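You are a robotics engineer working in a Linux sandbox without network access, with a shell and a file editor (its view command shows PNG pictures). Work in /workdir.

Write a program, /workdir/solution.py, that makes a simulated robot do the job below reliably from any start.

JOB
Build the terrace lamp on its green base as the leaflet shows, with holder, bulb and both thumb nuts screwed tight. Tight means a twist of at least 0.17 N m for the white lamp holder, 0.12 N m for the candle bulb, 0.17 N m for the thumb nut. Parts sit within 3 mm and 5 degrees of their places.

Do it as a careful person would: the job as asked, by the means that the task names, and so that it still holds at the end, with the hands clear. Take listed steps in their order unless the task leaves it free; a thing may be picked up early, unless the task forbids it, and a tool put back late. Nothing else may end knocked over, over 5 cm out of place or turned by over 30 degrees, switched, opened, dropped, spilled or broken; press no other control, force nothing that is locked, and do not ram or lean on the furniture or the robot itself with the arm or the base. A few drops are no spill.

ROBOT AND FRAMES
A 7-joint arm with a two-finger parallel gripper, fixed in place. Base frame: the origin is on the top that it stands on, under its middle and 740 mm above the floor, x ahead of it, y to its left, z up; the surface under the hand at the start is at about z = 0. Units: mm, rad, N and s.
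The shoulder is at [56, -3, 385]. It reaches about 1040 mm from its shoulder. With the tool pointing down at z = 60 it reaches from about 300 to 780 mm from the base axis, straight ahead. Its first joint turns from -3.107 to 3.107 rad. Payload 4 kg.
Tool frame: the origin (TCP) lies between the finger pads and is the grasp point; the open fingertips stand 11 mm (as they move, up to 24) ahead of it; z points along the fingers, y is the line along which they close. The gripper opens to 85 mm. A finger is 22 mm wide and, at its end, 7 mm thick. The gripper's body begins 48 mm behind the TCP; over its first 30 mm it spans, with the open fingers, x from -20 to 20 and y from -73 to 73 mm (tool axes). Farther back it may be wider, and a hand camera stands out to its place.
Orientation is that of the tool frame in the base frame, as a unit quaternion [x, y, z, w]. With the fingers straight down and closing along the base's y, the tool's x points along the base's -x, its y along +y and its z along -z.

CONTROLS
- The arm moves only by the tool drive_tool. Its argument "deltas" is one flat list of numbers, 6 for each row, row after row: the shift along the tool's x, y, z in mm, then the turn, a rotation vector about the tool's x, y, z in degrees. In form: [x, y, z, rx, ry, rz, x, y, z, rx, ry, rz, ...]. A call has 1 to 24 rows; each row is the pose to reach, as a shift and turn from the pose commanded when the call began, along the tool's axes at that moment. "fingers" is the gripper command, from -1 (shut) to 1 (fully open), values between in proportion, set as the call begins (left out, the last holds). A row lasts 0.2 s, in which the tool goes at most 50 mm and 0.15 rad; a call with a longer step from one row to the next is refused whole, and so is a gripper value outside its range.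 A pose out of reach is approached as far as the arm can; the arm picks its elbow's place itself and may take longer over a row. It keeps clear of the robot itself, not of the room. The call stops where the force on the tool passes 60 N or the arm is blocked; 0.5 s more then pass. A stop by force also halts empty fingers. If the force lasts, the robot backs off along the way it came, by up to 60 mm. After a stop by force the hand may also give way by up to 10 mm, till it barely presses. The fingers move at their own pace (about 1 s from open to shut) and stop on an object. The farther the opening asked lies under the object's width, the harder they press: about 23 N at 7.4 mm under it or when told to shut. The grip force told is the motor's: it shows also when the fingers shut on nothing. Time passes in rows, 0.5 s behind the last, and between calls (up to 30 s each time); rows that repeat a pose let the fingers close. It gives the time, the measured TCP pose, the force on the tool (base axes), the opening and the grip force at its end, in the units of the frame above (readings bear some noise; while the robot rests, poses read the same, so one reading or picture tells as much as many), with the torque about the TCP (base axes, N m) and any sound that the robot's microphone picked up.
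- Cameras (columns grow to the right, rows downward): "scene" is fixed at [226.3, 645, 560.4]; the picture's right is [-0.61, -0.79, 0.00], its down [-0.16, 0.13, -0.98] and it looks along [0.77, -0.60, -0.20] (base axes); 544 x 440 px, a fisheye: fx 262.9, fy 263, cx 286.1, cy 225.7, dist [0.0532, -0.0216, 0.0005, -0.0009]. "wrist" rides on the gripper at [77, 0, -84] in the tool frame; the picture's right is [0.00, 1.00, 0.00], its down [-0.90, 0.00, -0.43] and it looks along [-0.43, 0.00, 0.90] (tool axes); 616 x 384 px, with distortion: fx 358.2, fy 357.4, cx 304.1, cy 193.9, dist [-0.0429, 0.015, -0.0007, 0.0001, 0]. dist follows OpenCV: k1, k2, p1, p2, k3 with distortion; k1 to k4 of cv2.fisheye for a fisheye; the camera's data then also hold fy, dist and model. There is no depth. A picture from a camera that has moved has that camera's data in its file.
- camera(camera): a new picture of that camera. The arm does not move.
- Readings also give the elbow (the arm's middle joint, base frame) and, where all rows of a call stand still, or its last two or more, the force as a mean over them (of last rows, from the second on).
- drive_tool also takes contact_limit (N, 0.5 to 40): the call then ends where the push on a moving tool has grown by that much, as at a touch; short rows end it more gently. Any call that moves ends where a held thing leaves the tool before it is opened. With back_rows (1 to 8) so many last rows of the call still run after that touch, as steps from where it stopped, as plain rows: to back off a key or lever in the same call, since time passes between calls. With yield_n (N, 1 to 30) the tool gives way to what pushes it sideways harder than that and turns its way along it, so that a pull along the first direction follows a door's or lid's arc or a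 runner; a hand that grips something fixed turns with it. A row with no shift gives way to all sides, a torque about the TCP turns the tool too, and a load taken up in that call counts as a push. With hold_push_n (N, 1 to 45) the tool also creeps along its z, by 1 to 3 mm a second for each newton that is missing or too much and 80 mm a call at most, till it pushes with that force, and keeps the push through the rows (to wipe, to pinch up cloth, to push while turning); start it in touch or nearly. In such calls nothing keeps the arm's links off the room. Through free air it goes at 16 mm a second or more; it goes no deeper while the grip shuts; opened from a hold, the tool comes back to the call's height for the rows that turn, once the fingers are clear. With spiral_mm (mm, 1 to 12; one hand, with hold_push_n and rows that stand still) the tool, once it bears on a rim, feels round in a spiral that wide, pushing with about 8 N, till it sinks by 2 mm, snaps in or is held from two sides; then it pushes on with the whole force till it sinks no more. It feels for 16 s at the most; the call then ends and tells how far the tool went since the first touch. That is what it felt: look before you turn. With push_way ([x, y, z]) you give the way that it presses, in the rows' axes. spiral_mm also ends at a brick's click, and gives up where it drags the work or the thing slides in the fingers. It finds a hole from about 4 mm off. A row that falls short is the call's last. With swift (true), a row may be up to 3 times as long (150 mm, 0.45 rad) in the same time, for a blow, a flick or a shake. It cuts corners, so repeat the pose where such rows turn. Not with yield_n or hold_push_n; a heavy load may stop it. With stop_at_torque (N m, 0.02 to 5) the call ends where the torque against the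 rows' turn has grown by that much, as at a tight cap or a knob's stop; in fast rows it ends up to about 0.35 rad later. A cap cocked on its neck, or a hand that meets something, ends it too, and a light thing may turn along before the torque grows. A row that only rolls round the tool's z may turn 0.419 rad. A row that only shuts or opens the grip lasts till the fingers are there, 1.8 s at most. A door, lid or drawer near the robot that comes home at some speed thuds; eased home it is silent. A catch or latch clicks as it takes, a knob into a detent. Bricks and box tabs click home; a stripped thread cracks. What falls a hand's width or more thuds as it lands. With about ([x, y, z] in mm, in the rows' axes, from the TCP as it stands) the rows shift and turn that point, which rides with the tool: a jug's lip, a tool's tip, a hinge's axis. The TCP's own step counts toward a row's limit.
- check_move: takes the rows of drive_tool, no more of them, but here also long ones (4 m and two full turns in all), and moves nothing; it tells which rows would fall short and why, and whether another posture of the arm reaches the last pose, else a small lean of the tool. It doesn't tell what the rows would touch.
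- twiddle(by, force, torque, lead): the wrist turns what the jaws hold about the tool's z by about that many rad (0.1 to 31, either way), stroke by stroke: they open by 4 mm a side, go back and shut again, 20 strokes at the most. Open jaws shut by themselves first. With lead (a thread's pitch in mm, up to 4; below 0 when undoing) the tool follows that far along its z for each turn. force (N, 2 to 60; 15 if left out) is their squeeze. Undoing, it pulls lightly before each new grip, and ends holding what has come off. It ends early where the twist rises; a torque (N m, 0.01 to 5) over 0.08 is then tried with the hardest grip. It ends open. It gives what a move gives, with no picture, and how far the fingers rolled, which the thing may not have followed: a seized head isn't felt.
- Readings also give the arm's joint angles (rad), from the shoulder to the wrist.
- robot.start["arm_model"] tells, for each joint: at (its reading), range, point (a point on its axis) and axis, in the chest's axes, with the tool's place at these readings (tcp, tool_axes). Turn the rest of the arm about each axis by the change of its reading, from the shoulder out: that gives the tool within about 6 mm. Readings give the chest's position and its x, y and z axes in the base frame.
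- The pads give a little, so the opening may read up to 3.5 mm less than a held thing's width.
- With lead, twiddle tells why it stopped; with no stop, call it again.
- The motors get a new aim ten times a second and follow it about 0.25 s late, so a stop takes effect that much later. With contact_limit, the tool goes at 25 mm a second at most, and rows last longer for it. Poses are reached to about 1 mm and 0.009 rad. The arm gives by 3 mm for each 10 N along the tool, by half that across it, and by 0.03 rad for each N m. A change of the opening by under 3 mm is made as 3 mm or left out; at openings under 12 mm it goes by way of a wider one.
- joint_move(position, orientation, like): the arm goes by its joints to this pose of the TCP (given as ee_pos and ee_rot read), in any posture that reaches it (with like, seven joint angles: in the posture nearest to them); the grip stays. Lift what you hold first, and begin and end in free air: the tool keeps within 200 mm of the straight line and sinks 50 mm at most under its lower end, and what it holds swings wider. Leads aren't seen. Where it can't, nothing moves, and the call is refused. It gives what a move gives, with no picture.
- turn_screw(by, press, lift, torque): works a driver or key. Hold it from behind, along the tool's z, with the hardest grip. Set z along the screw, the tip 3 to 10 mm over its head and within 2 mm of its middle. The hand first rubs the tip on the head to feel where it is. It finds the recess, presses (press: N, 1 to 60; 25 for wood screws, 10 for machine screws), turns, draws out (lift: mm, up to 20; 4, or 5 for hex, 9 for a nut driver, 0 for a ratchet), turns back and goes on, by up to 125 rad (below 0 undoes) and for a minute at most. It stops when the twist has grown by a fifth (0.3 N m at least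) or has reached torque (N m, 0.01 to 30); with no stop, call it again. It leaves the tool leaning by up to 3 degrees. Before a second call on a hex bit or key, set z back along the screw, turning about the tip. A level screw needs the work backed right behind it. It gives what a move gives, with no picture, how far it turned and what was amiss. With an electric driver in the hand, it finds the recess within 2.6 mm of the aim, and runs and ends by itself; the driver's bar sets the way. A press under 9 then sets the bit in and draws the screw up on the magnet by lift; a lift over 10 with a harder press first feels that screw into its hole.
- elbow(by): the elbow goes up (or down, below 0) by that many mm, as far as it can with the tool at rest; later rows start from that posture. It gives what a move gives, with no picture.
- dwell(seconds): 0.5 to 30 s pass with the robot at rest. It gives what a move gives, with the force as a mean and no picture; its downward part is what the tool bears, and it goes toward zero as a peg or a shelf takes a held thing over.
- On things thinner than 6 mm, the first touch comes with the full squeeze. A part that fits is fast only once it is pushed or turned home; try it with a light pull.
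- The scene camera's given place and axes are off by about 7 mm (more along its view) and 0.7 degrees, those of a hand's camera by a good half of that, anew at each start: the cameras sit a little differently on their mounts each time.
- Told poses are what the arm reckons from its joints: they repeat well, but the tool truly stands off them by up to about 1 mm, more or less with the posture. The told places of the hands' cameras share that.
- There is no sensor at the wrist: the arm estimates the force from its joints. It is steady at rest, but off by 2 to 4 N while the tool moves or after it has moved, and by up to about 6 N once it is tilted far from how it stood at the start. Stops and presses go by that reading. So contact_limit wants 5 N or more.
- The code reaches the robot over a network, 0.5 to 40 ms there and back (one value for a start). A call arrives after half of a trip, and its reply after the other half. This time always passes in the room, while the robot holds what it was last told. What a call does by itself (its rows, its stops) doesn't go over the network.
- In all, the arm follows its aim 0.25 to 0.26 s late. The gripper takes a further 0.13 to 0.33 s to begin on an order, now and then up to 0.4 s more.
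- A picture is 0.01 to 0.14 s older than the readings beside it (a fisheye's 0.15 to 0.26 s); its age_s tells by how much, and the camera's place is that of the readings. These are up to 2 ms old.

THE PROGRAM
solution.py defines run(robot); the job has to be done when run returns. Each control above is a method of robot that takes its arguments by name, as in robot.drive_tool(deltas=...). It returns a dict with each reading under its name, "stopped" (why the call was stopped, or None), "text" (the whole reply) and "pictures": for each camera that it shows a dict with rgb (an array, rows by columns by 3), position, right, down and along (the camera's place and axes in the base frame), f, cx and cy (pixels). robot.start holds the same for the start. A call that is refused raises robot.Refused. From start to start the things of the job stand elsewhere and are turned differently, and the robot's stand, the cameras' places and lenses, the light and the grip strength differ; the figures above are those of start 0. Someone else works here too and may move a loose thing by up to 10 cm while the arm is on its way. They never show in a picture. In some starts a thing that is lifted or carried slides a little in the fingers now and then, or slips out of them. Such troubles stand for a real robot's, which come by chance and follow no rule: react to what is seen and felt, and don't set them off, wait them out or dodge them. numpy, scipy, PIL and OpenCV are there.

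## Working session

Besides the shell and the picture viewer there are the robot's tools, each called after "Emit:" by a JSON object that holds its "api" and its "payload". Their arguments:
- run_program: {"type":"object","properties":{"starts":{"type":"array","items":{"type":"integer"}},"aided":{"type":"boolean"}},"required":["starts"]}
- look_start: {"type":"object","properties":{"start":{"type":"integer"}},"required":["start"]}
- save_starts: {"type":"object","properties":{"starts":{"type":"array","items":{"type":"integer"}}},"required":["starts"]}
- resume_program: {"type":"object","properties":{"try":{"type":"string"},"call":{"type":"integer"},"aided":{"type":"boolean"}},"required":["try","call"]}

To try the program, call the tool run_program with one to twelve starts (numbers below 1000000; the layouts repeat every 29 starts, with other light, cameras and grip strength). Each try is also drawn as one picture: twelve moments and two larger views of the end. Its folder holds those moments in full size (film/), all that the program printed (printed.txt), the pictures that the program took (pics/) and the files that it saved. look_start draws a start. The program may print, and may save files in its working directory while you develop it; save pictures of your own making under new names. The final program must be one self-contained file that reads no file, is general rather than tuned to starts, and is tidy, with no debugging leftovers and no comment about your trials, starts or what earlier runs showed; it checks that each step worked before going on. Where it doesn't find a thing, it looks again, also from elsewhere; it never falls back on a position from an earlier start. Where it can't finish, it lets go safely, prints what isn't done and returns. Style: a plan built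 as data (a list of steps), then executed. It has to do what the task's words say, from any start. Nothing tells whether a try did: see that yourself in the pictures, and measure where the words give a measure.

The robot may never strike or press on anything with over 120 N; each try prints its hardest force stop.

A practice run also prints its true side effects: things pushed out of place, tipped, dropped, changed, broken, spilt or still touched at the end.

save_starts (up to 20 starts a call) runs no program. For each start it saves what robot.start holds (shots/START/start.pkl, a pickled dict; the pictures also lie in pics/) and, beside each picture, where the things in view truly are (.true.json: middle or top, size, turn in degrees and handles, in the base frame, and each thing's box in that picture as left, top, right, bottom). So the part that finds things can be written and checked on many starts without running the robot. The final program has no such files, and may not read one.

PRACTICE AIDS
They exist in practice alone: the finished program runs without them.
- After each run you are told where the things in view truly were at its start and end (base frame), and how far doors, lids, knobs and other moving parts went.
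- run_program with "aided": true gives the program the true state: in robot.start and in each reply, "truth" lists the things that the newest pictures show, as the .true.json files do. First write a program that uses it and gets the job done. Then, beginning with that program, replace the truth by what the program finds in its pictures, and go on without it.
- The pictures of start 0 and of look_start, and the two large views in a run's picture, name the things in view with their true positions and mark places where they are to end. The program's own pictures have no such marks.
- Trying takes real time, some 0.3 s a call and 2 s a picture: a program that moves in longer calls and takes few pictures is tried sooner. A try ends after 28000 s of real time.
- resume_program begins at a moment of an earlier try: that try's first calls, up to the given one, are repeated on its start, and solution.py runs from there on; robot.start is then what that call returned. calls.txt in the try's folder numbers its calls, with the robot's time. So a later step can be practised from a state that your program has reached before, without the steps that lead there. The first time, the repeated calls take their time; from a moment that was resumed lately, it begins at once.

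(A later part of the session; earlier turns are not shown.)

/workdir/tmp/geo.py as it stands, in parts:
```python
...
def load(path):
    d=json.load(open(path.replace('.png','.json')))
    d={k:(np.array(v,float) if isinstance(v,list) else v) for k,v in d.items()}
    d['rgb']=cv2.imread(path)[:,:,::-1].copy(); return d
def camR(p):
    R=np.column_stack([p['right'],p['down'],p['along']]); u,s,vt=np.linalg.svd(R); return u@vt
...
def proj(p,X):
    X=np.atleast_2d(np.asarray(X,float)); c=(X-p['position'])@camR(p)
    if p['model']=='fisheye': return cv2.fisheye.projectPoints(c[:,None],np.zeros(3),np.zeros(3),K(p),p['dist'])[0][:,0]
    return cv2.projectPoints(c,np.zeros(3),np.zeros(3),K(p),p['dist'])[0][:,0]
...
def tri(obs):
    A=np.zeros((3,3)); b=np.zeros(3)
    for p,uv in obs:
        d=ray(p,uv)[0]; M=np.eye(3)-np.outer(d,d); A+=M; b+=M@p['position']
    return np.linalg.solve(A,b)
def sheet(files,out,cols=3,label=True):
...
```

```bash
cd /workdir/tmp; python3 -c "
from geo import *
f=sorted(glob.glob('../runs/006_start0/pics/*wrist.png'))[1:]
print(len(f))
sheet(f[:9],'a.png');sheet(f[9:18],'b.png');sheet(f[18:],'c.png')"; cut -c1-150 ../runs/006_start0/printed.txt | head -50
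```

```text
25
[505, -228, 45] 0.0 1.5707963267948966 [ 555.1 -228.6  273.2] [-0.36, 0.876, 0.038, 0.965, 0.08, 1.569, -2.77]
[505, -228, 45] 0.0 1.5707963267948966 [ 554.7 -228.2  172.6] [-0.361, 0.984, 0.028, 1.077, 0.087, 1.356, -2.794]
[505, -228, 45] 0.0 1.2217304763960306 [ 508.1 -228.   182.5] [-0.522, 0.679, -0.049, 1.674, 0.005, 0.738, -2.663]
SHORT [ 585.4 -227.7  147.7] [ 603.45879346 -228.          139.50154834] t: 9.4
ee_pos: [585.4, -227.7, 147.7]
ee_rot: [0.002, 0.958, -0.001, -0.286]
force: [1.4, 2.0, -1.3]
moment: [-0.37, 0.22, 0.29]
width: 85.1
grasp_force: 0.0
joint angles: [-0.305, 1.452, 0.152, 0.204, 0.054, 2.033, -2.77]
elbow: [456.9, -131.1, 434.0]
out of reach, approached as far as the arm can: row 6 (row 6: joint 6 at its end (1 is at the shoulder); short by 20.0 mm and 0.14 rad)
joints allow a turn about the tool's z of: [0.349, -5.76]
chest position: [-0.2, -0.0, 384.8]
chest axes: [[1.0, 0.0, 0.0], [0.0, 1.0, 0.0], [0.0, 0.0, 1.0]]
[505, -228, 45] 0.0 2.007128639793479 [ 585.4 -227.7  147.7] [-0.305, 1.452, 0.152, 0.204, 0.054, 2.033, -2.77]
[505, -228, 45] -0.7853981633974483 1.1344640137963142 [ 498.3 -222.1  181.6] [-0.021, 0.689, 0.639, 1.826, -0.586, 0.672, -2.957]
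[505, -228, 45] -1.5707963267948966 1.1344640137963142 [ 503.4 -220.5  181.5] [0.332, 1.51, 1.878, 1.766, -1.456, 1.717, -3.063]
SHORT [ 501.9 -210.4  177.8] [ 505.         -172.87248303  169.84243477] t: 15.1
ee_pos: [501.9, -210.4, 177.8]
ee_rot: [0.63, 0.77, -0.065, 0.073]
force: [0.4, -0.6, 2.0]
moment: [-0.05, 0.01, 0.16]
width: 85.1
grasp_force: 0.0
joint angles: [0.346, 1.665, 2.051, 1.815, -1.557, 1.862, -3.063]
elbow: [459.1, 128.0, 340.0]
out of reach, approached as far as the arm can: row 1 (row 1: joint 7 at its end (1 is at the shoulder); short by 6.0 mm and 0.052 rad)
joints allow a turn about the tool's z of: [0.0, -6.109]
chest position: [-0.2, -0.0, 384.8]
chest axes: [[1.0, 0.0, 0.0], [0.0, 1.0, 0.0], [0.0, 0.0, 1.0]]
[505, -228, 45] -1.5707963267948966 0.7853981633974483 [ 501.9 -210.4  177.8] [0.346, 1.665, 2.051, 1.815, -1.557, 1.862, -3.063]
[505, -228, 45] 0.0 1.5707963267948966 [ 553.8 -228.2  273.1] [0.073, 1.157, 1.4, 0.998, -0.894, 1.831, -2.189]
SHORT [ 698.8 -272.9  139.1] [ 721.65830594 -280.          119.3405478 ] t: 20.8
ee_pos: [698.8, -272.9, 139.1]
ee_rot: [-0.001, 0.998, -0.001, -0.067]
force: [1.3, 3.0, -0.5]
moment: [-0.48, 0.14, 0.18]
width: 85.1
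grasp_force: 0.0
joint angles: [-0.354, 1.466, 1.244, 0.038, -1.187, 1.785, -2.74]
elbow: [450.1, -155.0, 423.1]
out of reach, approached as far as the arm can: row 6 (row 6: joint 4 at its end (1 is at the shoulder); short by 30.0 mm and 0.017 rad)
joints allow a turn about the tool's z of: [0.349, -5.76]
chest position: [-0.2, -0.0, 384.8]
chest axes: [[1.0, 0.0, 0.0], [0.0, 1.0, 0.0], [0.0, 0.0, 1.0]]
[690, -280, 15] 0.0 1.3962634015954636 [ 698.8 -272.9  139.1] [-0.354, 1.466, 1.244, 0.038, -1.187, 1.785, -2.74]
[690, -280, 15] -1.0471975511965976 0.9599310885968813 [ 684.4 -266.1  124.8] [0.201, 1.508, 1.63, 1.211, -1.529, 1.374, -3.06]
SHORT [ 781.9 -151.2  132.4] [ 796.05879916 -160.          133.25278756] t: 26.1
```

View /workdir/tmp/a.png

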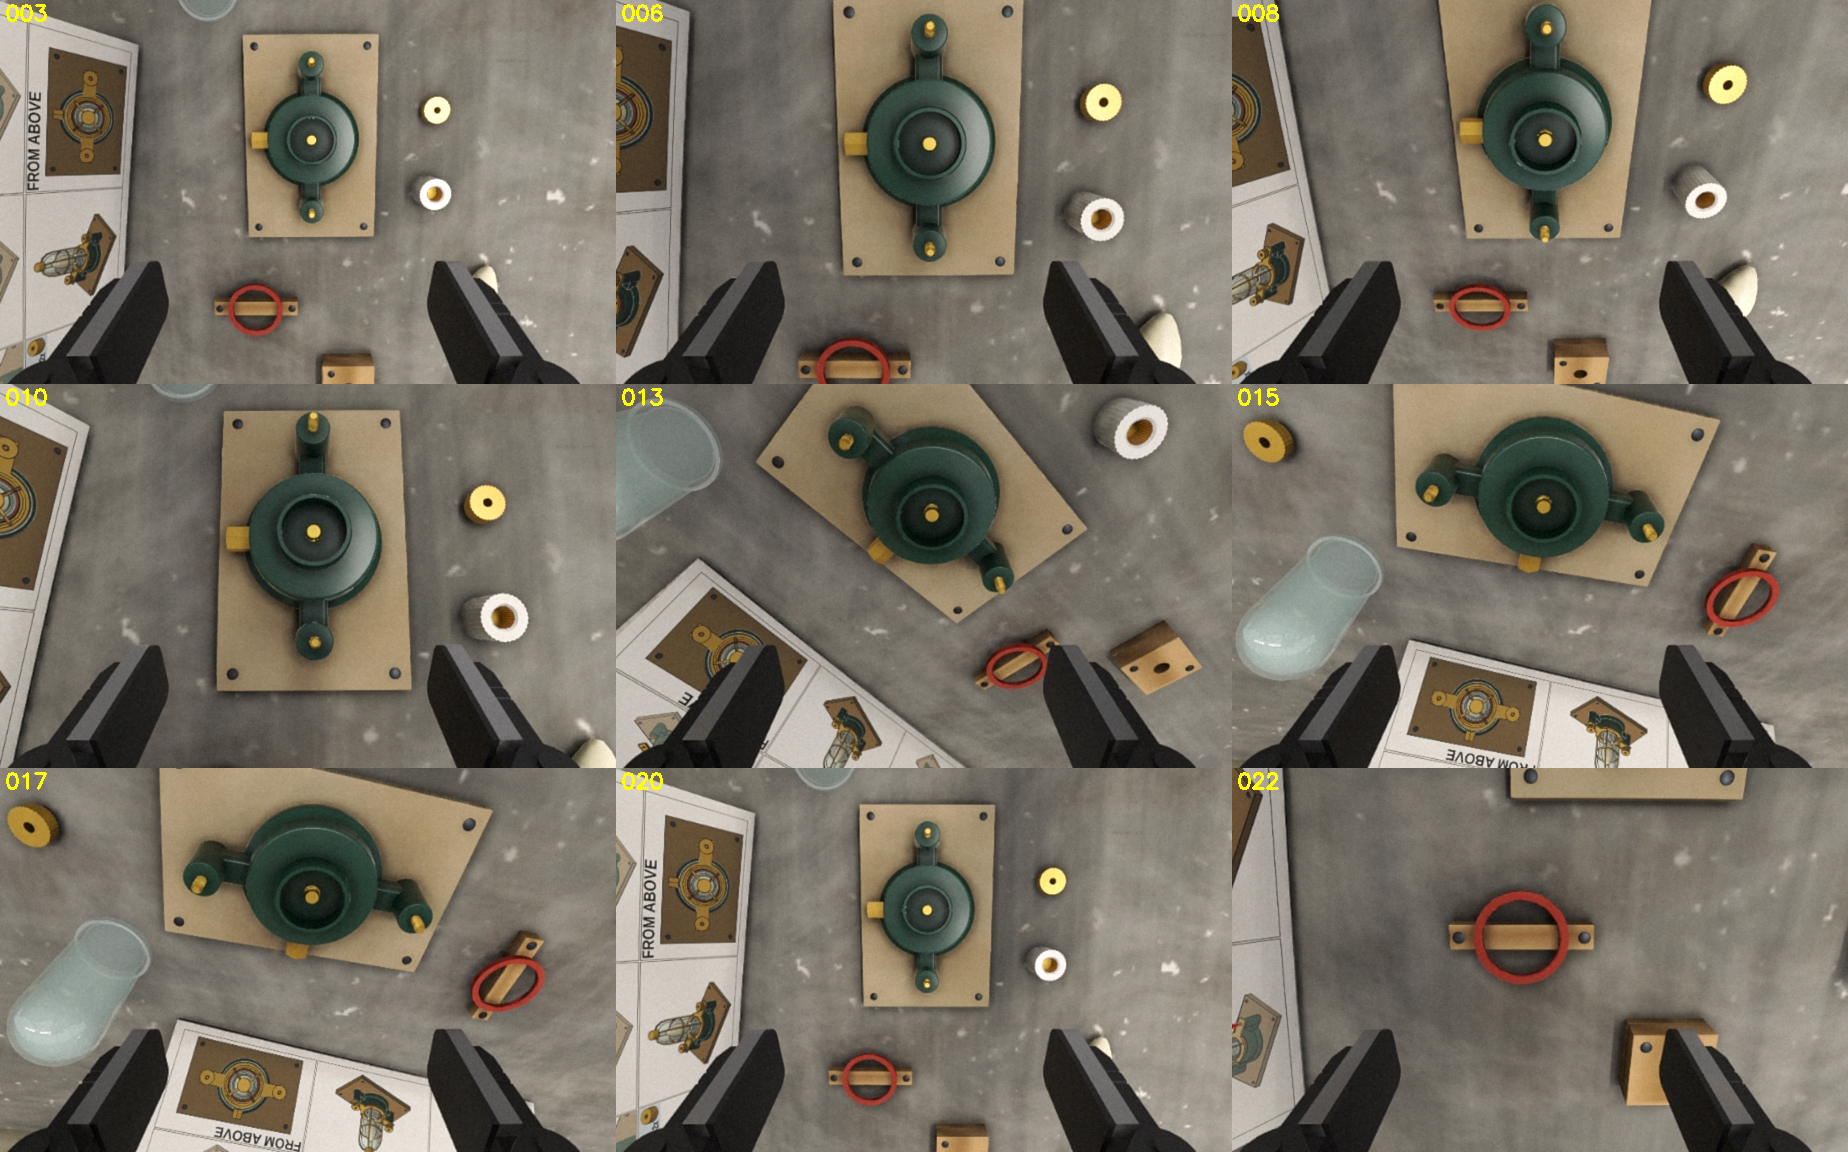

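View /workdir/tmp/b.png

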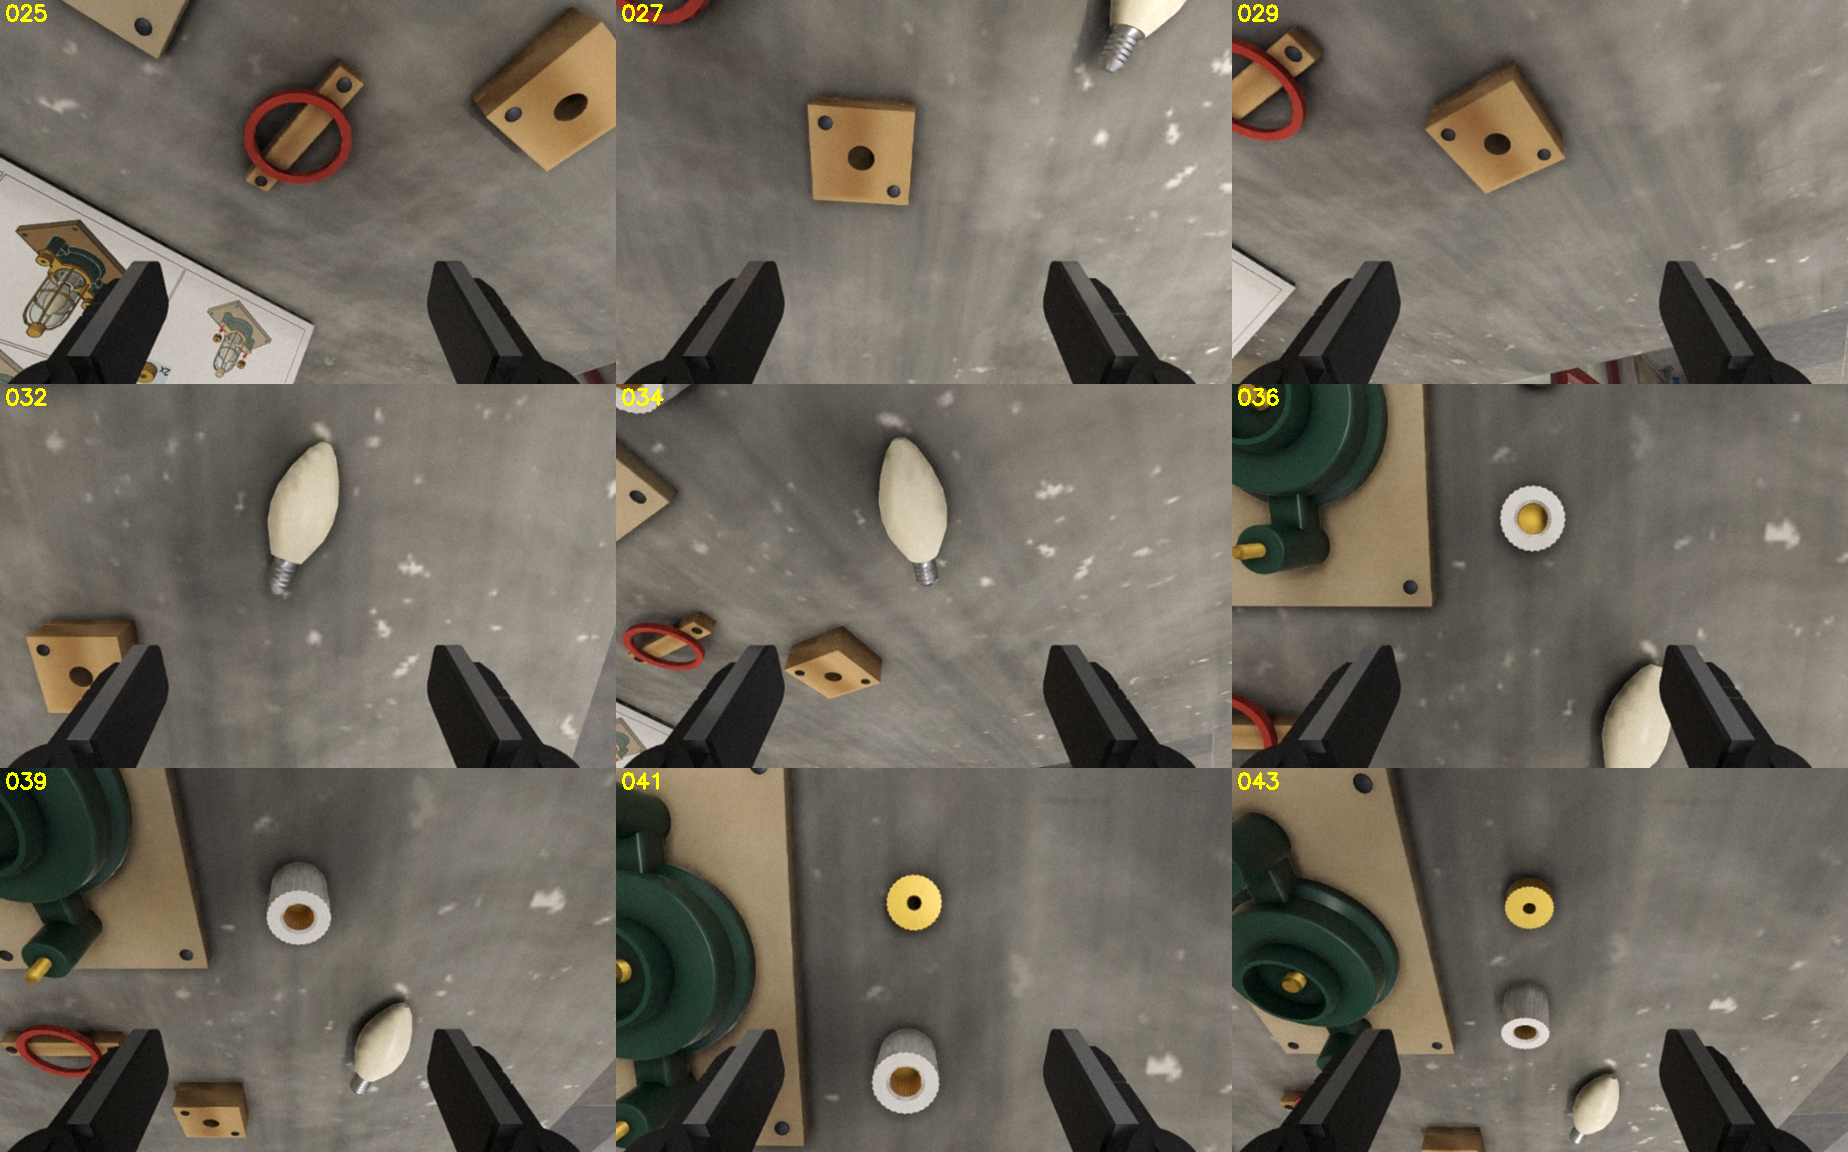

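View /workdir/tmp/c.png

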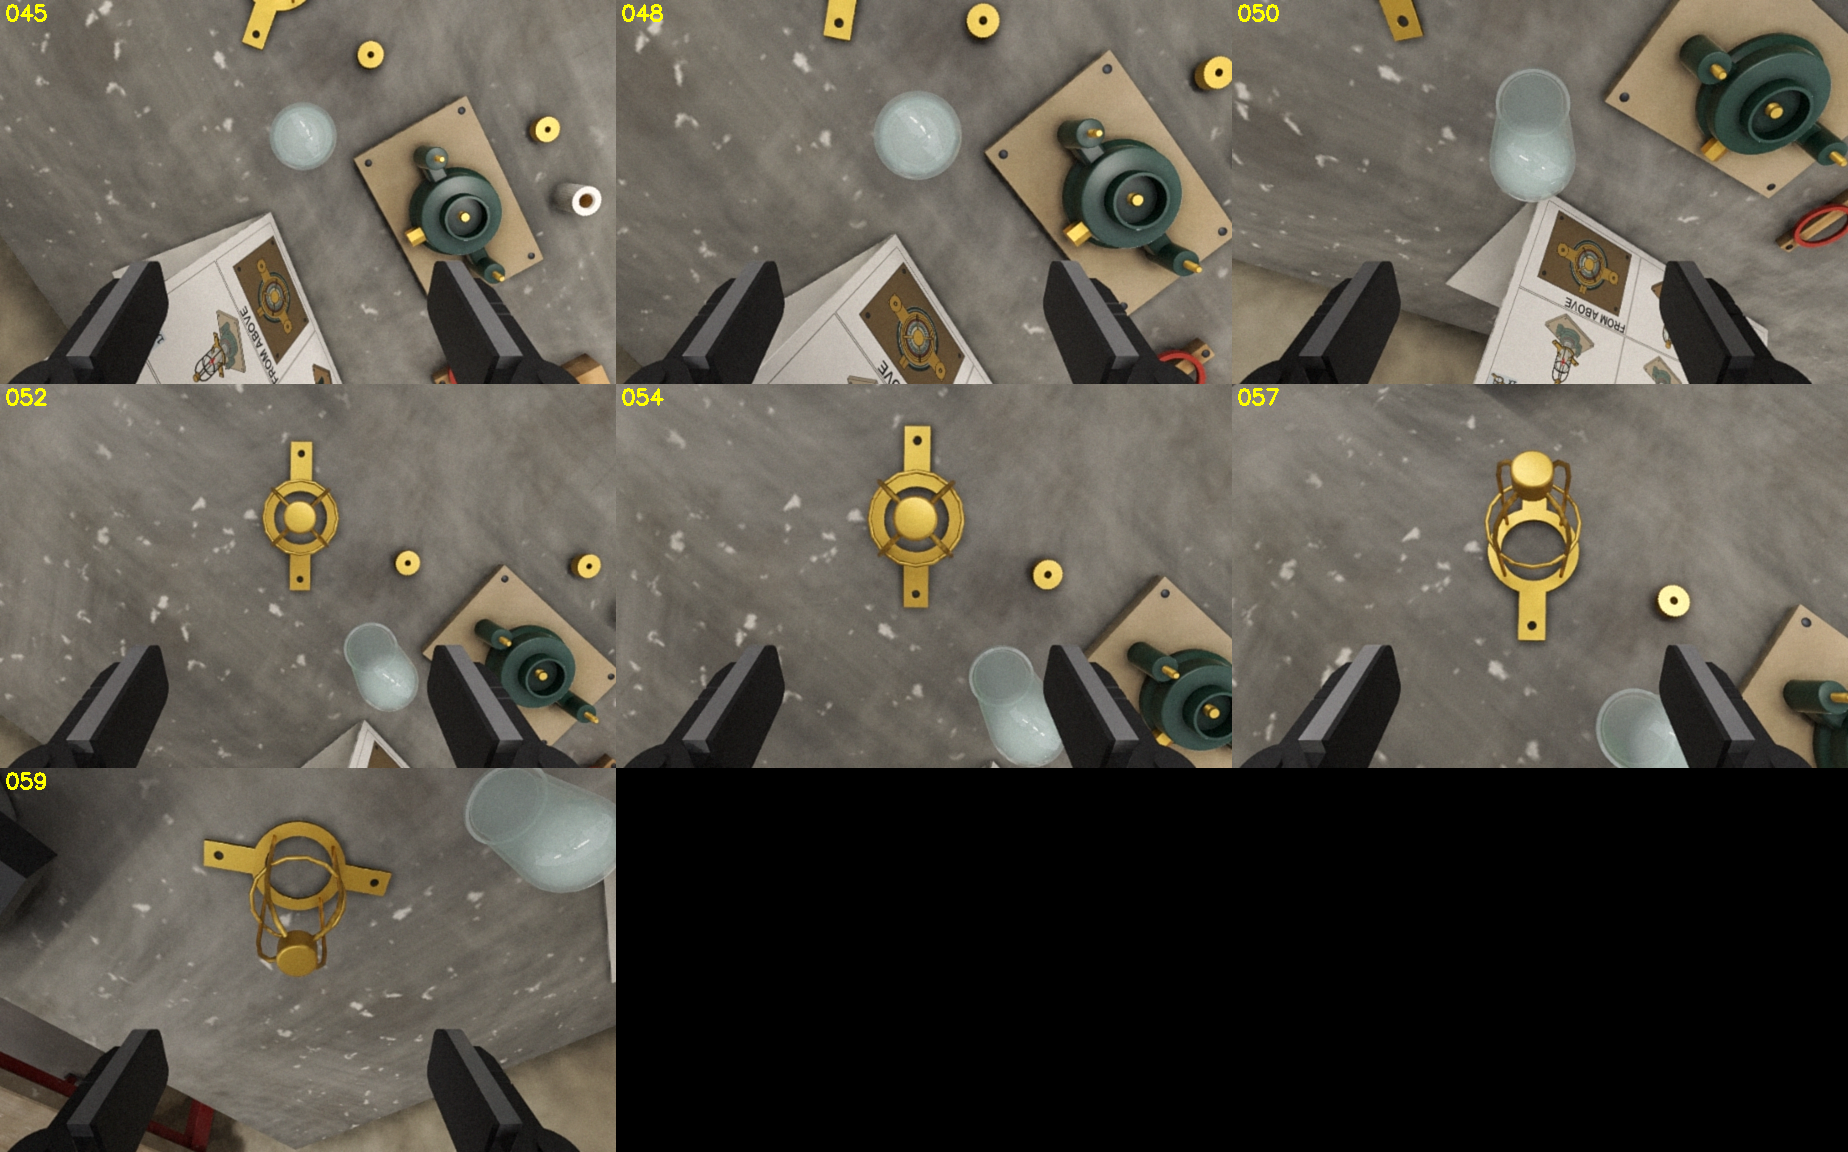

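```bash
cd /workdir/tmp; python3 -c "
import pickle
for s in range(0,29,4):
    p=pickle.load(open(f'../shots/{s}/start.pkl','rb'))['pictures']['wrist']; print({k:v for k,v in p.items() if k in('f','fy','cx','cy','dist','age_s')})
"
cat > ba0.py <<'E'
from geo import *
from scipy.optimize import least_squares
from scipy.spatial.transform import Rotation as Rot
f=sorted(glob.glob('../runs/006_start0/pics/*wrist.png'))[1:]
P=[load(x) for x in f]
# rough points
pts={'s0':tri([(P[0],(254,46)),(P[3],(238,40))]),'s1':tri([(P[0],(368,46)),(P[3],(386,39))]),'s2':tri([(P[0],(258,226)),(P[3],(232,290)),(P[2],(246,228))]),'s3':tri([(P[0],(366,227)),(P[3],(395,290)),(P[2],(378,228))]),
'nut1':np.array([479,-96,14.]),'nut2':np.array([325,-221,14.]),
'hole':tri([(P[10],(245,158)),(P[11],(265,144)),(P[9],(571,106))]),'b0':tri([(P[10],(209,123)),(P[11],(216,135)),(P[9],(513,115))]),'b1':tri([(P[10],(278,191)),(P[11],(312,154))]),
'g0':tri([(P[8],(226,169)),(P[9],(261,181))]),'g1':tri([(P[8],(353,169)),(P[9],(344,84))]),
'e0':tri([(P[21],(301,70)),(P[22],(301,56)),(P[24],(219,87))]),'e1':tri([(P[21],(300,195)),(P[22],(300,210)),(P[23],(300,241)),(P[24],(374,115))])}
print(pts)
def blob(p,uv,r):
    g=p['rgb'][:,:,0].astype(float)
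    for it in range(3):
        R=int(r*1.7+2); x,y=int(round(uv[0])),int(round(uv[1]))
        if x<R or y<R or x>=616-R or y>=384-R: return None
        w=g[y-R:y+R+1,x-R:x+R+1]; yy,xx=np.mgrid[y-R:y+R+1,x-R:x+R+1]
        d=np.hypot(xx-uv[0],yy-uv[1]); bg=np.median(w[(d>r*1.25)&(d<r*1.7+1)]); 
        m=np.clip((bg*0.85-w)/(bg*0.25),0,1)*(d<r*1.5+1)
        if m.sum()<3 or bg<70: return None
        uv=np.array([(m*xx).sum(),(m*yy).sum()])/m.sum()
    if not 0.4<m.sum()/(np.pi*r*r)<1.6: return None
    return uv
rad=dict(s0=4,s1=4,s2=4,s3=4,nut1=3.3,nut2=3.3,hole=7.5,b0=4,b1=4,g0=4,g1=4,e0=4,e1=4)
names=list(pts)
def adj(p,x):
    q=dict(p); R=camR(p); q['position']=p['position']+R@x[:3]; R=R@Rot.from_rotvec(x[3:6]).as_matrix()
    q['right'],q['down'],q['along']=R.T; q['f']=p['f']*(1+x[6]); q['fy']=p['fy']*(1+x[6]); return q
x=np.zeros(7)
for rnd in range(3):
    obs=[]
    for i,p in enumerate(P):
        q=adj(p,x)
        for n in names:
            uv=proj(q,pts[n])[0]; r=rad[n]*358/((pts[n]-q['position'])@q['along'])
            if r<0 or r>30: continue
            if uv[1]>255 and (uv[0]<175 or uv[0]>420): continue
            b=blob(p,uv,r)
            if b is not None and np.linalg.norm(b-uv)<(8,3,2)[rnd]: obs.append((i,n,b))
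    def res(v):
        Q=[adj(p,v[:7]) for p in P]
        return np.concatenate([proj(Q[i],v[7+3*names.index(n):][:3])[0]-b for i,n,b in obs])
    r=least_squares(res,np.r_[x,np.concatenate([pts[n] for n in names])],loss='soft_l1',f_scale=.5,x_scale='jac')
    x=r.x[:7]; pts={n:r.x[7+3*i:][:3] for i,n in enumerate(names)}
    print(len(obs),np.median(np.abs(r.fun)),np.std(r.fun),x)
for n in names: print(n,pts[n].round(2),sum(o[1]==n for o in obs))
e=r.fun.reshape(-1,2)
for i in range(len(P)):
    k=[j for j,o in enumerate(obs) if o[0]==i]
    if k: print(i,len(k),e[k].mean(0).round(2),e[k].std(0).round(2))
np.save('he0.npy',x)
E
python3 ba0.py
```

```text
{'f': 358.2, 'cx': 304.1, 'cy': 193.9, 'fy': 357.4, 'dist': array([-0.0429,  0.015 , -0.0007,  0.0001,  0.    ]), 'age_s': 0.048}
{'f': 358.2, 'cx': 304.1, 'cy': 193.9, 'fy': 357.4, 'dist': array([-0.0429,  0.015 , -0.0007,  0.0001,  0.    ]), 'age_s': 0.054}
{'f': 358.2, 'cx': 304.1, 'cy': 193.9, 'fy': 357.4, 'dist': array([-0.0429,  0.015 , -0.0007,  0.0001,  0.    ]), 'age_s': 0.028}
{'f': 358.2, 'cx': 304.1, 'cy': 193.9, 'fy': 357.4, 'dist': array([-0.0429,  0.015 , -0.0007,  0.0001,  0.    ]), 'age_s': 0.063}
{'f': 358.2, 'cx': 304.1, 'cy': 193.9, 'fy': 357.4, 'dist': array([-0.0429,  0.015 , -0.0007,  0.0001,  0.    ]), 'age_s': 0.05}
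{'f': 358.2, 'cx': 304.1, 'cy': 193.9, 'fy': 357.4, 'dist': array([-0.0429,  0.015 , -0.0007,  0.0001,  0.    ]), 'age_s': 0.095}
{'f': 358.2, 'cx': 304.1, 'cy': 193.9, 'fy': 357.4, 'dist': array([-0.0429,  0.015 , -0.0007,  0.0001,  0.    ]), 'age_s': 0.047}
{'f': 358.2, 'cx': 304.1, 'cy': 193.9, 'fy': 357.4, 'dist': array([-0.0429,  0.015 , -0.0007,  0.0001,  0.    ]), 'age_s': 0.119}
{'s0': array([ 416.29741968, -277.36513244,   12.3423562 ]), 's1': array([ 417.49583812, -166.75468334,   14.93259194]), 's2': array([ 598.64393749, -277.74504642,    9.78155406]), 's3': array([ 599.63950434, -164.78094541,    9.07460159]), 'nut1': array([479., -96.,  14.]), 'nut2': array([ 325., -221.,   14.]), 'hole': array([ 775.86408833, -179.97727143,   28.6255891 ]), 'b0': array([ 757.41858049, -199.44566457,   29.0434586 ]), 'b1': array([ 800.73993274, -163.70081743,   19.45175163]), 'g0': array([ 689.02287529, -323.91759127,    8.16877489]), 'g1': array([ 688.73701583, -241.54462828,    8.37198665]), 'e0': array([ 162.65724086, -204.12507791,   -7.51064711]), 'e1': array([ 250.24287223, -309.70317609,   -1.66625411])}
99 0.25157267163315566 1.4082643738905731 [ 1.95635940e+00 -1.25799416e+00  5.17627807e+00 -8.59585924e-03
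 -1.37917782e-04  1.99188629e-03  2.69478189e-04]
99 0.2257003427120594 0.4349373445482592 [ 1.82004587e+00 -1.24067724e+00  6.26394335e+00 -8.48869417e-03
  5.17778161e-04  2.71240457e-03 -1.66151266e-03]
100 0.22690152327876945 0.414616888897038 [ 1.82891824e+00 -1.19757012e+00  6.40074220e+00 -8.37482592e-03
  4.64451347e-04  2.84429501e-03 -2.26865877e-03]
s0 [ 420.33 -274.41   12.82] 10
s1 [ 420.53 -166.39   12.77] 8
s2 [ 598.43 -274.54   12.66] 10
s3 [ 598.5  -166.59   12.73] 13
nut1 [481.41 -96.97  14.33] 10
nut2 [ 327.09 -221.53   14.11] 7
hole [ 779.76 -180.56   23.93] 5
b0 [ 760.86 -199.54   24.41] 7
b1 [ 801.37 -161.88   20.42] 3
g0 [ 689.53 -320.61   12.62] 9
g1 [ 690.2  -241.71   11.03] 8
e0 [ 168.01 -206.81    3.44] 3
e1 [ 251.68 -309.43    3.88] 7
0 8 [ 0.11 -0.05] [0.27 0.14]
1 6 [-0.05  0.2 ] [0.18 0.28]
2 6 [-0.35  0.47] [0.38 0.3 ]
3 5 [-0.48  0.1 ] [0.09 0.07]
4 4 [0.03 0.3 ] [0.24 0.08]
5 6 [-0.2   0.32] [0.31 0.21]
6 5 [-0.38 -0.19] [0.38 0.22]
7 7 [ 0.45 -0.22] [0.41 0.11]
8 3 [0.31 0.03] [0.84 0.17]
9 5 [ 0.42 -0.1 ] [0.38 0.29]
10 3 [-0.38 -0.28] [0.11 0.32]
11 4 [0.11 0.2 ] [0.63 1.14]
13 4 [ 0.22 -0.55] [0.5  0.56]
14 1 [-0.01 -0.02] [0. 0.]
15 2 [0.68 0.3 ] [0.26 0.04]
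16 1 [ 0.35 -0.34] [0. 0.]
17 2 [0.19 0.12] [0.06 0.04]
18 5 [-0.25 -0.17] [0.09 0.05]
19 6 [ 0.27 -0.16] [0.06 0.07]
20 3 [-0.14 -0.42] [0.11 0.05]
21 5 [0.24 0.27] [0.07 0.08]
22 4 [-0.07 -0.07] [0.05 0.14]
23 3 [-0.18  0.08] [0.05 0.07]
24 2 [ 0.11 -0.03] [0.05 0.02]
```

```bash
cd /workdir/tmp; cat >> geo.py <<'E'
from scipy.spatial.transform import Rotation as Rot
def adj(p,x):
    q=dict(p); R=camR(p); q['position']=p['position']+R@x[:3]; R=R@Rot.from_rotvec(x[3:6]).as_matrix()
    q['right'],q['down'],q['along']=R.T
    return q
def circ(c,r,z,n=72):
    t=np.linspace(0,2*np.pi,n,endpoint=False); return np.c_[c[0]+r*np.cos(t),c[1]+r*np.sin(t),np.full(n,z)]
def crop(p,X,half,k,pts=(),gain=1.0):
    u=proj(p,X)[0]; x0,y0=u[0]-half[0],u[1]-half[1]
    M=np.array([[k,0,-x0*k],[0,k,-y0*k]])
    im=cv2.warpAffine(p['rgb'][:,:,::-1],M,(int(2*half[0]*k),int(2*half[1]*k)),flags=cv2.INTER_CUBIC)
    im=(255*(im/255.)**(1/gain)).astype(np.uint8)
    for C in pts:
        for q in (proj(p,C)-[x0,y0])*k:
            cv2.circle(im,(int(q[0]*16),int(q[1]*16)),16,(255,0,255),-1,cv2.LINE_AA,4)
    return im
E
cat > m1.py <<'E'
from geo import *
f=sorted(glob.glob('../runs/006_start0/pics/*wrist.png'))[1:]
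x=np.load('he0.npy'); P=[adj(load(a),x) for a in f]
c=np.array([509.45,-220.5])
print('nip',tri([(P[0],(311.5,140)),(P[1],(313.5,143.5)),(P[2],(313.5,140)),(P[3],(314,147)),(P[4],(316,131)),(P[19],(522,200))]))
print('stud',tri([(P[1],(315,28)),(P[4],(230,57)),(P[20],(490,73)),(P[19],(483,132))]),tri([(P[4],(385,203)),(P[1],(315,250)),(P[5],(421,150)),(P[15],(33,208))]))
ims=[crop(P[i],[*c,40],(150,100),3,gain=1.6) for i in (1,5,17,20)]
sheet(ims,'a.png',2)
E
python3 m1.py
```

```text
nip [ 509.71082411 -220.11856137   43.02749731]
stud [ 443.96161017 -219.42934078   56.60723378] [ 575.0753384  -219.68087148   57.09654394]
```

View /workdir/tmp/a.png

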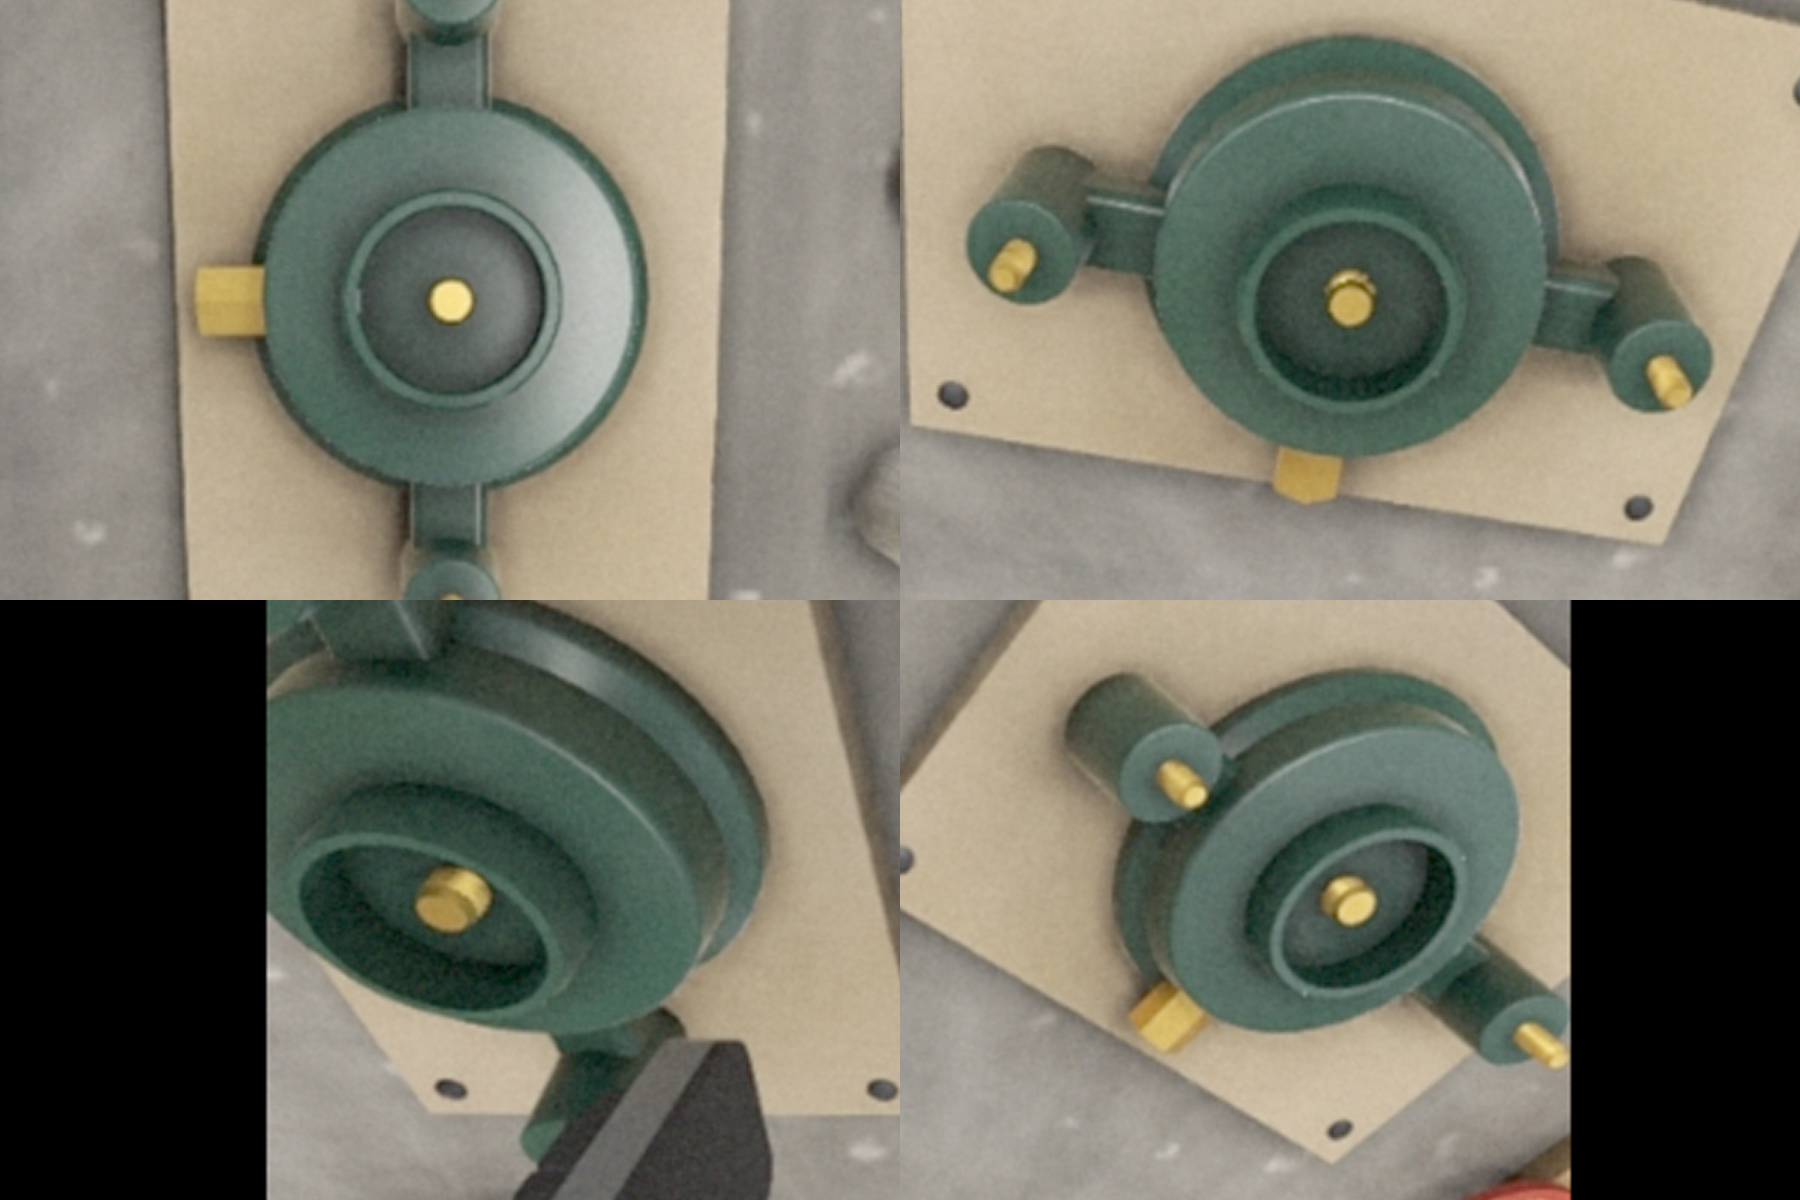

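```bash
cd /workdir/tmp; cat > m2.py <<'E'
from geo import *
from scipy import ndimage as ndi
f=sorted(glob.glob('../runs/006_start0/pics/*wrist.png'))[1:]
x=np.load('he0.npy'); P=[adj(load(a),x) for a in f]
for p in P:
    g=np.log(cv2.GaussianBlur(p['rgb'].astype(np.float32),(0,0),.7)+15)
    p['gx']=cv2.Sobel(g,-1,1,0)/8; p['gy']=cv2.Sobel(g,-1,0,1)/8
def heat(c,rs,zs,idx,name):
    H=np.zeros((len(zs),len(rs)))
    for i in idx:
        p=P[i]
        t=np.linspace(0,2*np.pi,48,endpoint=False)
        Z,Rr,T=np.meshgrid(zs,rs,t,indexing='ij')
        X=np.stack([c[0]+Rr*np.cos(T),c[1]+Rr*np.sin(T),Z],-1)
        u=proj(p,X.reshape(-1,3)).reshape(len(zs),len(rs),48,2)
        tg=np.roll(u,-1,2)-np.roll(u,1,2); tg/=np.linalg.norm(tg,axis=-1,keepdims=True)
        co=[u[...,1],u[...,0]]
        G=np.sqrt(sum((ndi.map_coordinates(p['gx'][...,k],co,order=1)*tg[...,1]-ndi.map_coordinates(p['gy'][...,k],co,order=1)*tg[...,0])**2 for k in range(3)))
        H+=np.sqrt(G).mean(-1)
    H/=len(idx)
    pk=np.argwhere((H==ndi.maximum_filter(H,5))); pk=sorted(pk,key=lambda k:-H[tuple(k)])[:9]
    print(name,[(round(float(rs[j]),2),round(float(zs[i]),2),round(float(H[i,j]),2)) for i,j in pk])
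A=np.arange
b=[0,1,2,3,4,5,6,7,18,19,20,17]
heat([509.5,-220.4],A(15,52,.25),A(8,52,.5),b,'base')
heat([509.5,-220.4],A(2,8,.2),A(28,52,.5),b,'nipple')
heat([443.5,-220.4],A(6,14,.2),A(8,60,.5),b,'post')
heat([443.5,-220.4],A(1,5,.2),A(40,62,.5),b,'stud')
heat([575.5,-220.4],A(6,14,.2),A(8,60,.5),b,'post')
heat([689.6,-280.6],A(20,32,.2),A(8,22,.5),[0,2,5,6,7,8,9],'gasket')
heat([779.8,-180.5],A(4,11,.2),A(15,30,.5),[9,10,11,4,15],'hole')
heat([562.4,-100.5],A(4,17,.2),A(-2,36,.5),[0,1,2,3,4,14,15,16,17],'holder')
heat([481.4,-97],A(2,14,.2),A(-2,18,.5),[0,1,2,3,16,17],'nut')
heat([363.5,-319.5],A(20,32,.2),A(-2,12,.5),[18,19,20,21,22,5,6],'glass')
heat([210,-258.2],A(22,42,.2),A(-2,90,.5),[21,22,23,24],'guard')
heat([210,-258.2],A(8,16,.2),A(105,135,.5),[21,22,23,24],'knob')
ims=[crop(P[i],X,(100,75),4,gain=1.3) for i,X in ((12,[684,-44,18]),(13,[684,-44,18]),(20,[364,-319,56]),(24,[211,-258,64]))]
sheet(ims,'a.png',2)
E
python3 m2.py
```

```text
base [(19.25, 48.0, 0.63), (40.5, 35.5, 0.49), (20.5, 34.0, 0.45), (20.0, 36.0, 0.45), (22.0, 48.0, 0.44), (23.0, 36.5, 0.44), (46.75, 17.5, 0.43), (45.0, 26.5, 0.39), (42.25, 24.0, 0.37)]
nipple [(4.2, 43.5, 0.78), (4.8, 36.5, 0.58)]
post [(10.8, 46.0, 0.44), (11.6, 12.0, 0.33), (10.6, 9.5, 0.33), (6.0, 55.5, 0.29), (7.0, 55.0, 0.29), (12.0, 29.5, 0.28), (10.4, 15.5, 0.28), (6.0, 52.0, 0.28), (10.6, 20.5, 0.28)]
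stud [(2.2, 60.0, 0.54), (3.4, 48.0, 0.48), (1.0, 41.5, 0.37)]
post [(10.8, 45.5, 0.49), (11.2, 27.5, 0.38), (6.6, 19.5, 0.34), (6.0, 53.0, 0.34), (12.0, 12.5, 0.34), (6.0, 51.0, 0.33), (7.4, 40.0, 0.29), (6.0, 38.0, 0.29)]
gasket [(23.6, 16.5, 0.55), (22.8, 15.0, 0.52), (29.0, 17.0, 0.47), (27.0, 9.5, 0.43)]
hole [(7.0, 23.5, 0.77)]
holder [(7.0, 29.5, 0.73), (15.2, 31.0, 0.64), (16.6, 12.5, 0.35), (7.4, 13.0, 0.33), (11.2, 22.0, 0.32), (8.2, 17.0, 0.32), (5.0, 10.0, 0.27), (16.8, -0.5, 0.27), (11.2, -1.5, 0.25)]
nut [(2.8, 14.0, 0.99), (12.8, 14.0, 0.73), (13.8, -2.0, 0.41), (10.6, 0.5, 0.34), (3.8, -2.0, 0.34), (8.4, 4.0, 0.33), (6.2, -0.5, 0.32)]
glass [(30.4, 5.0, 0.3), (27.4, 5.0, 0.22), (25.8, -1.0, 0.18), (23.6, 0.5, 0.16), (21.0, 4.5, 0.11), (20.2, 10.0, 0.11)]
guard [(27.8, 4.5, 0.62), (25.6, 33.5, 0.51), (34.2, 59.5, 0.44), (39.2, 5.0, 0.44), (23.4, 60.5, 0.42), (22.2, 75.5, 0.42), (23.2, 62.5, 0.42), (22.8, 66.5, 0.42), (22.4, 71.5, 0.41)]
knob [(11.2, 126.0, 0.53), (11.8, 113.0, 0.47), (15.8, 120.5, 0.33), (15.8, 133.0, 0.32), (15.8, 128.5, 0.29), (15.8, 105.0, 0.22)]
```

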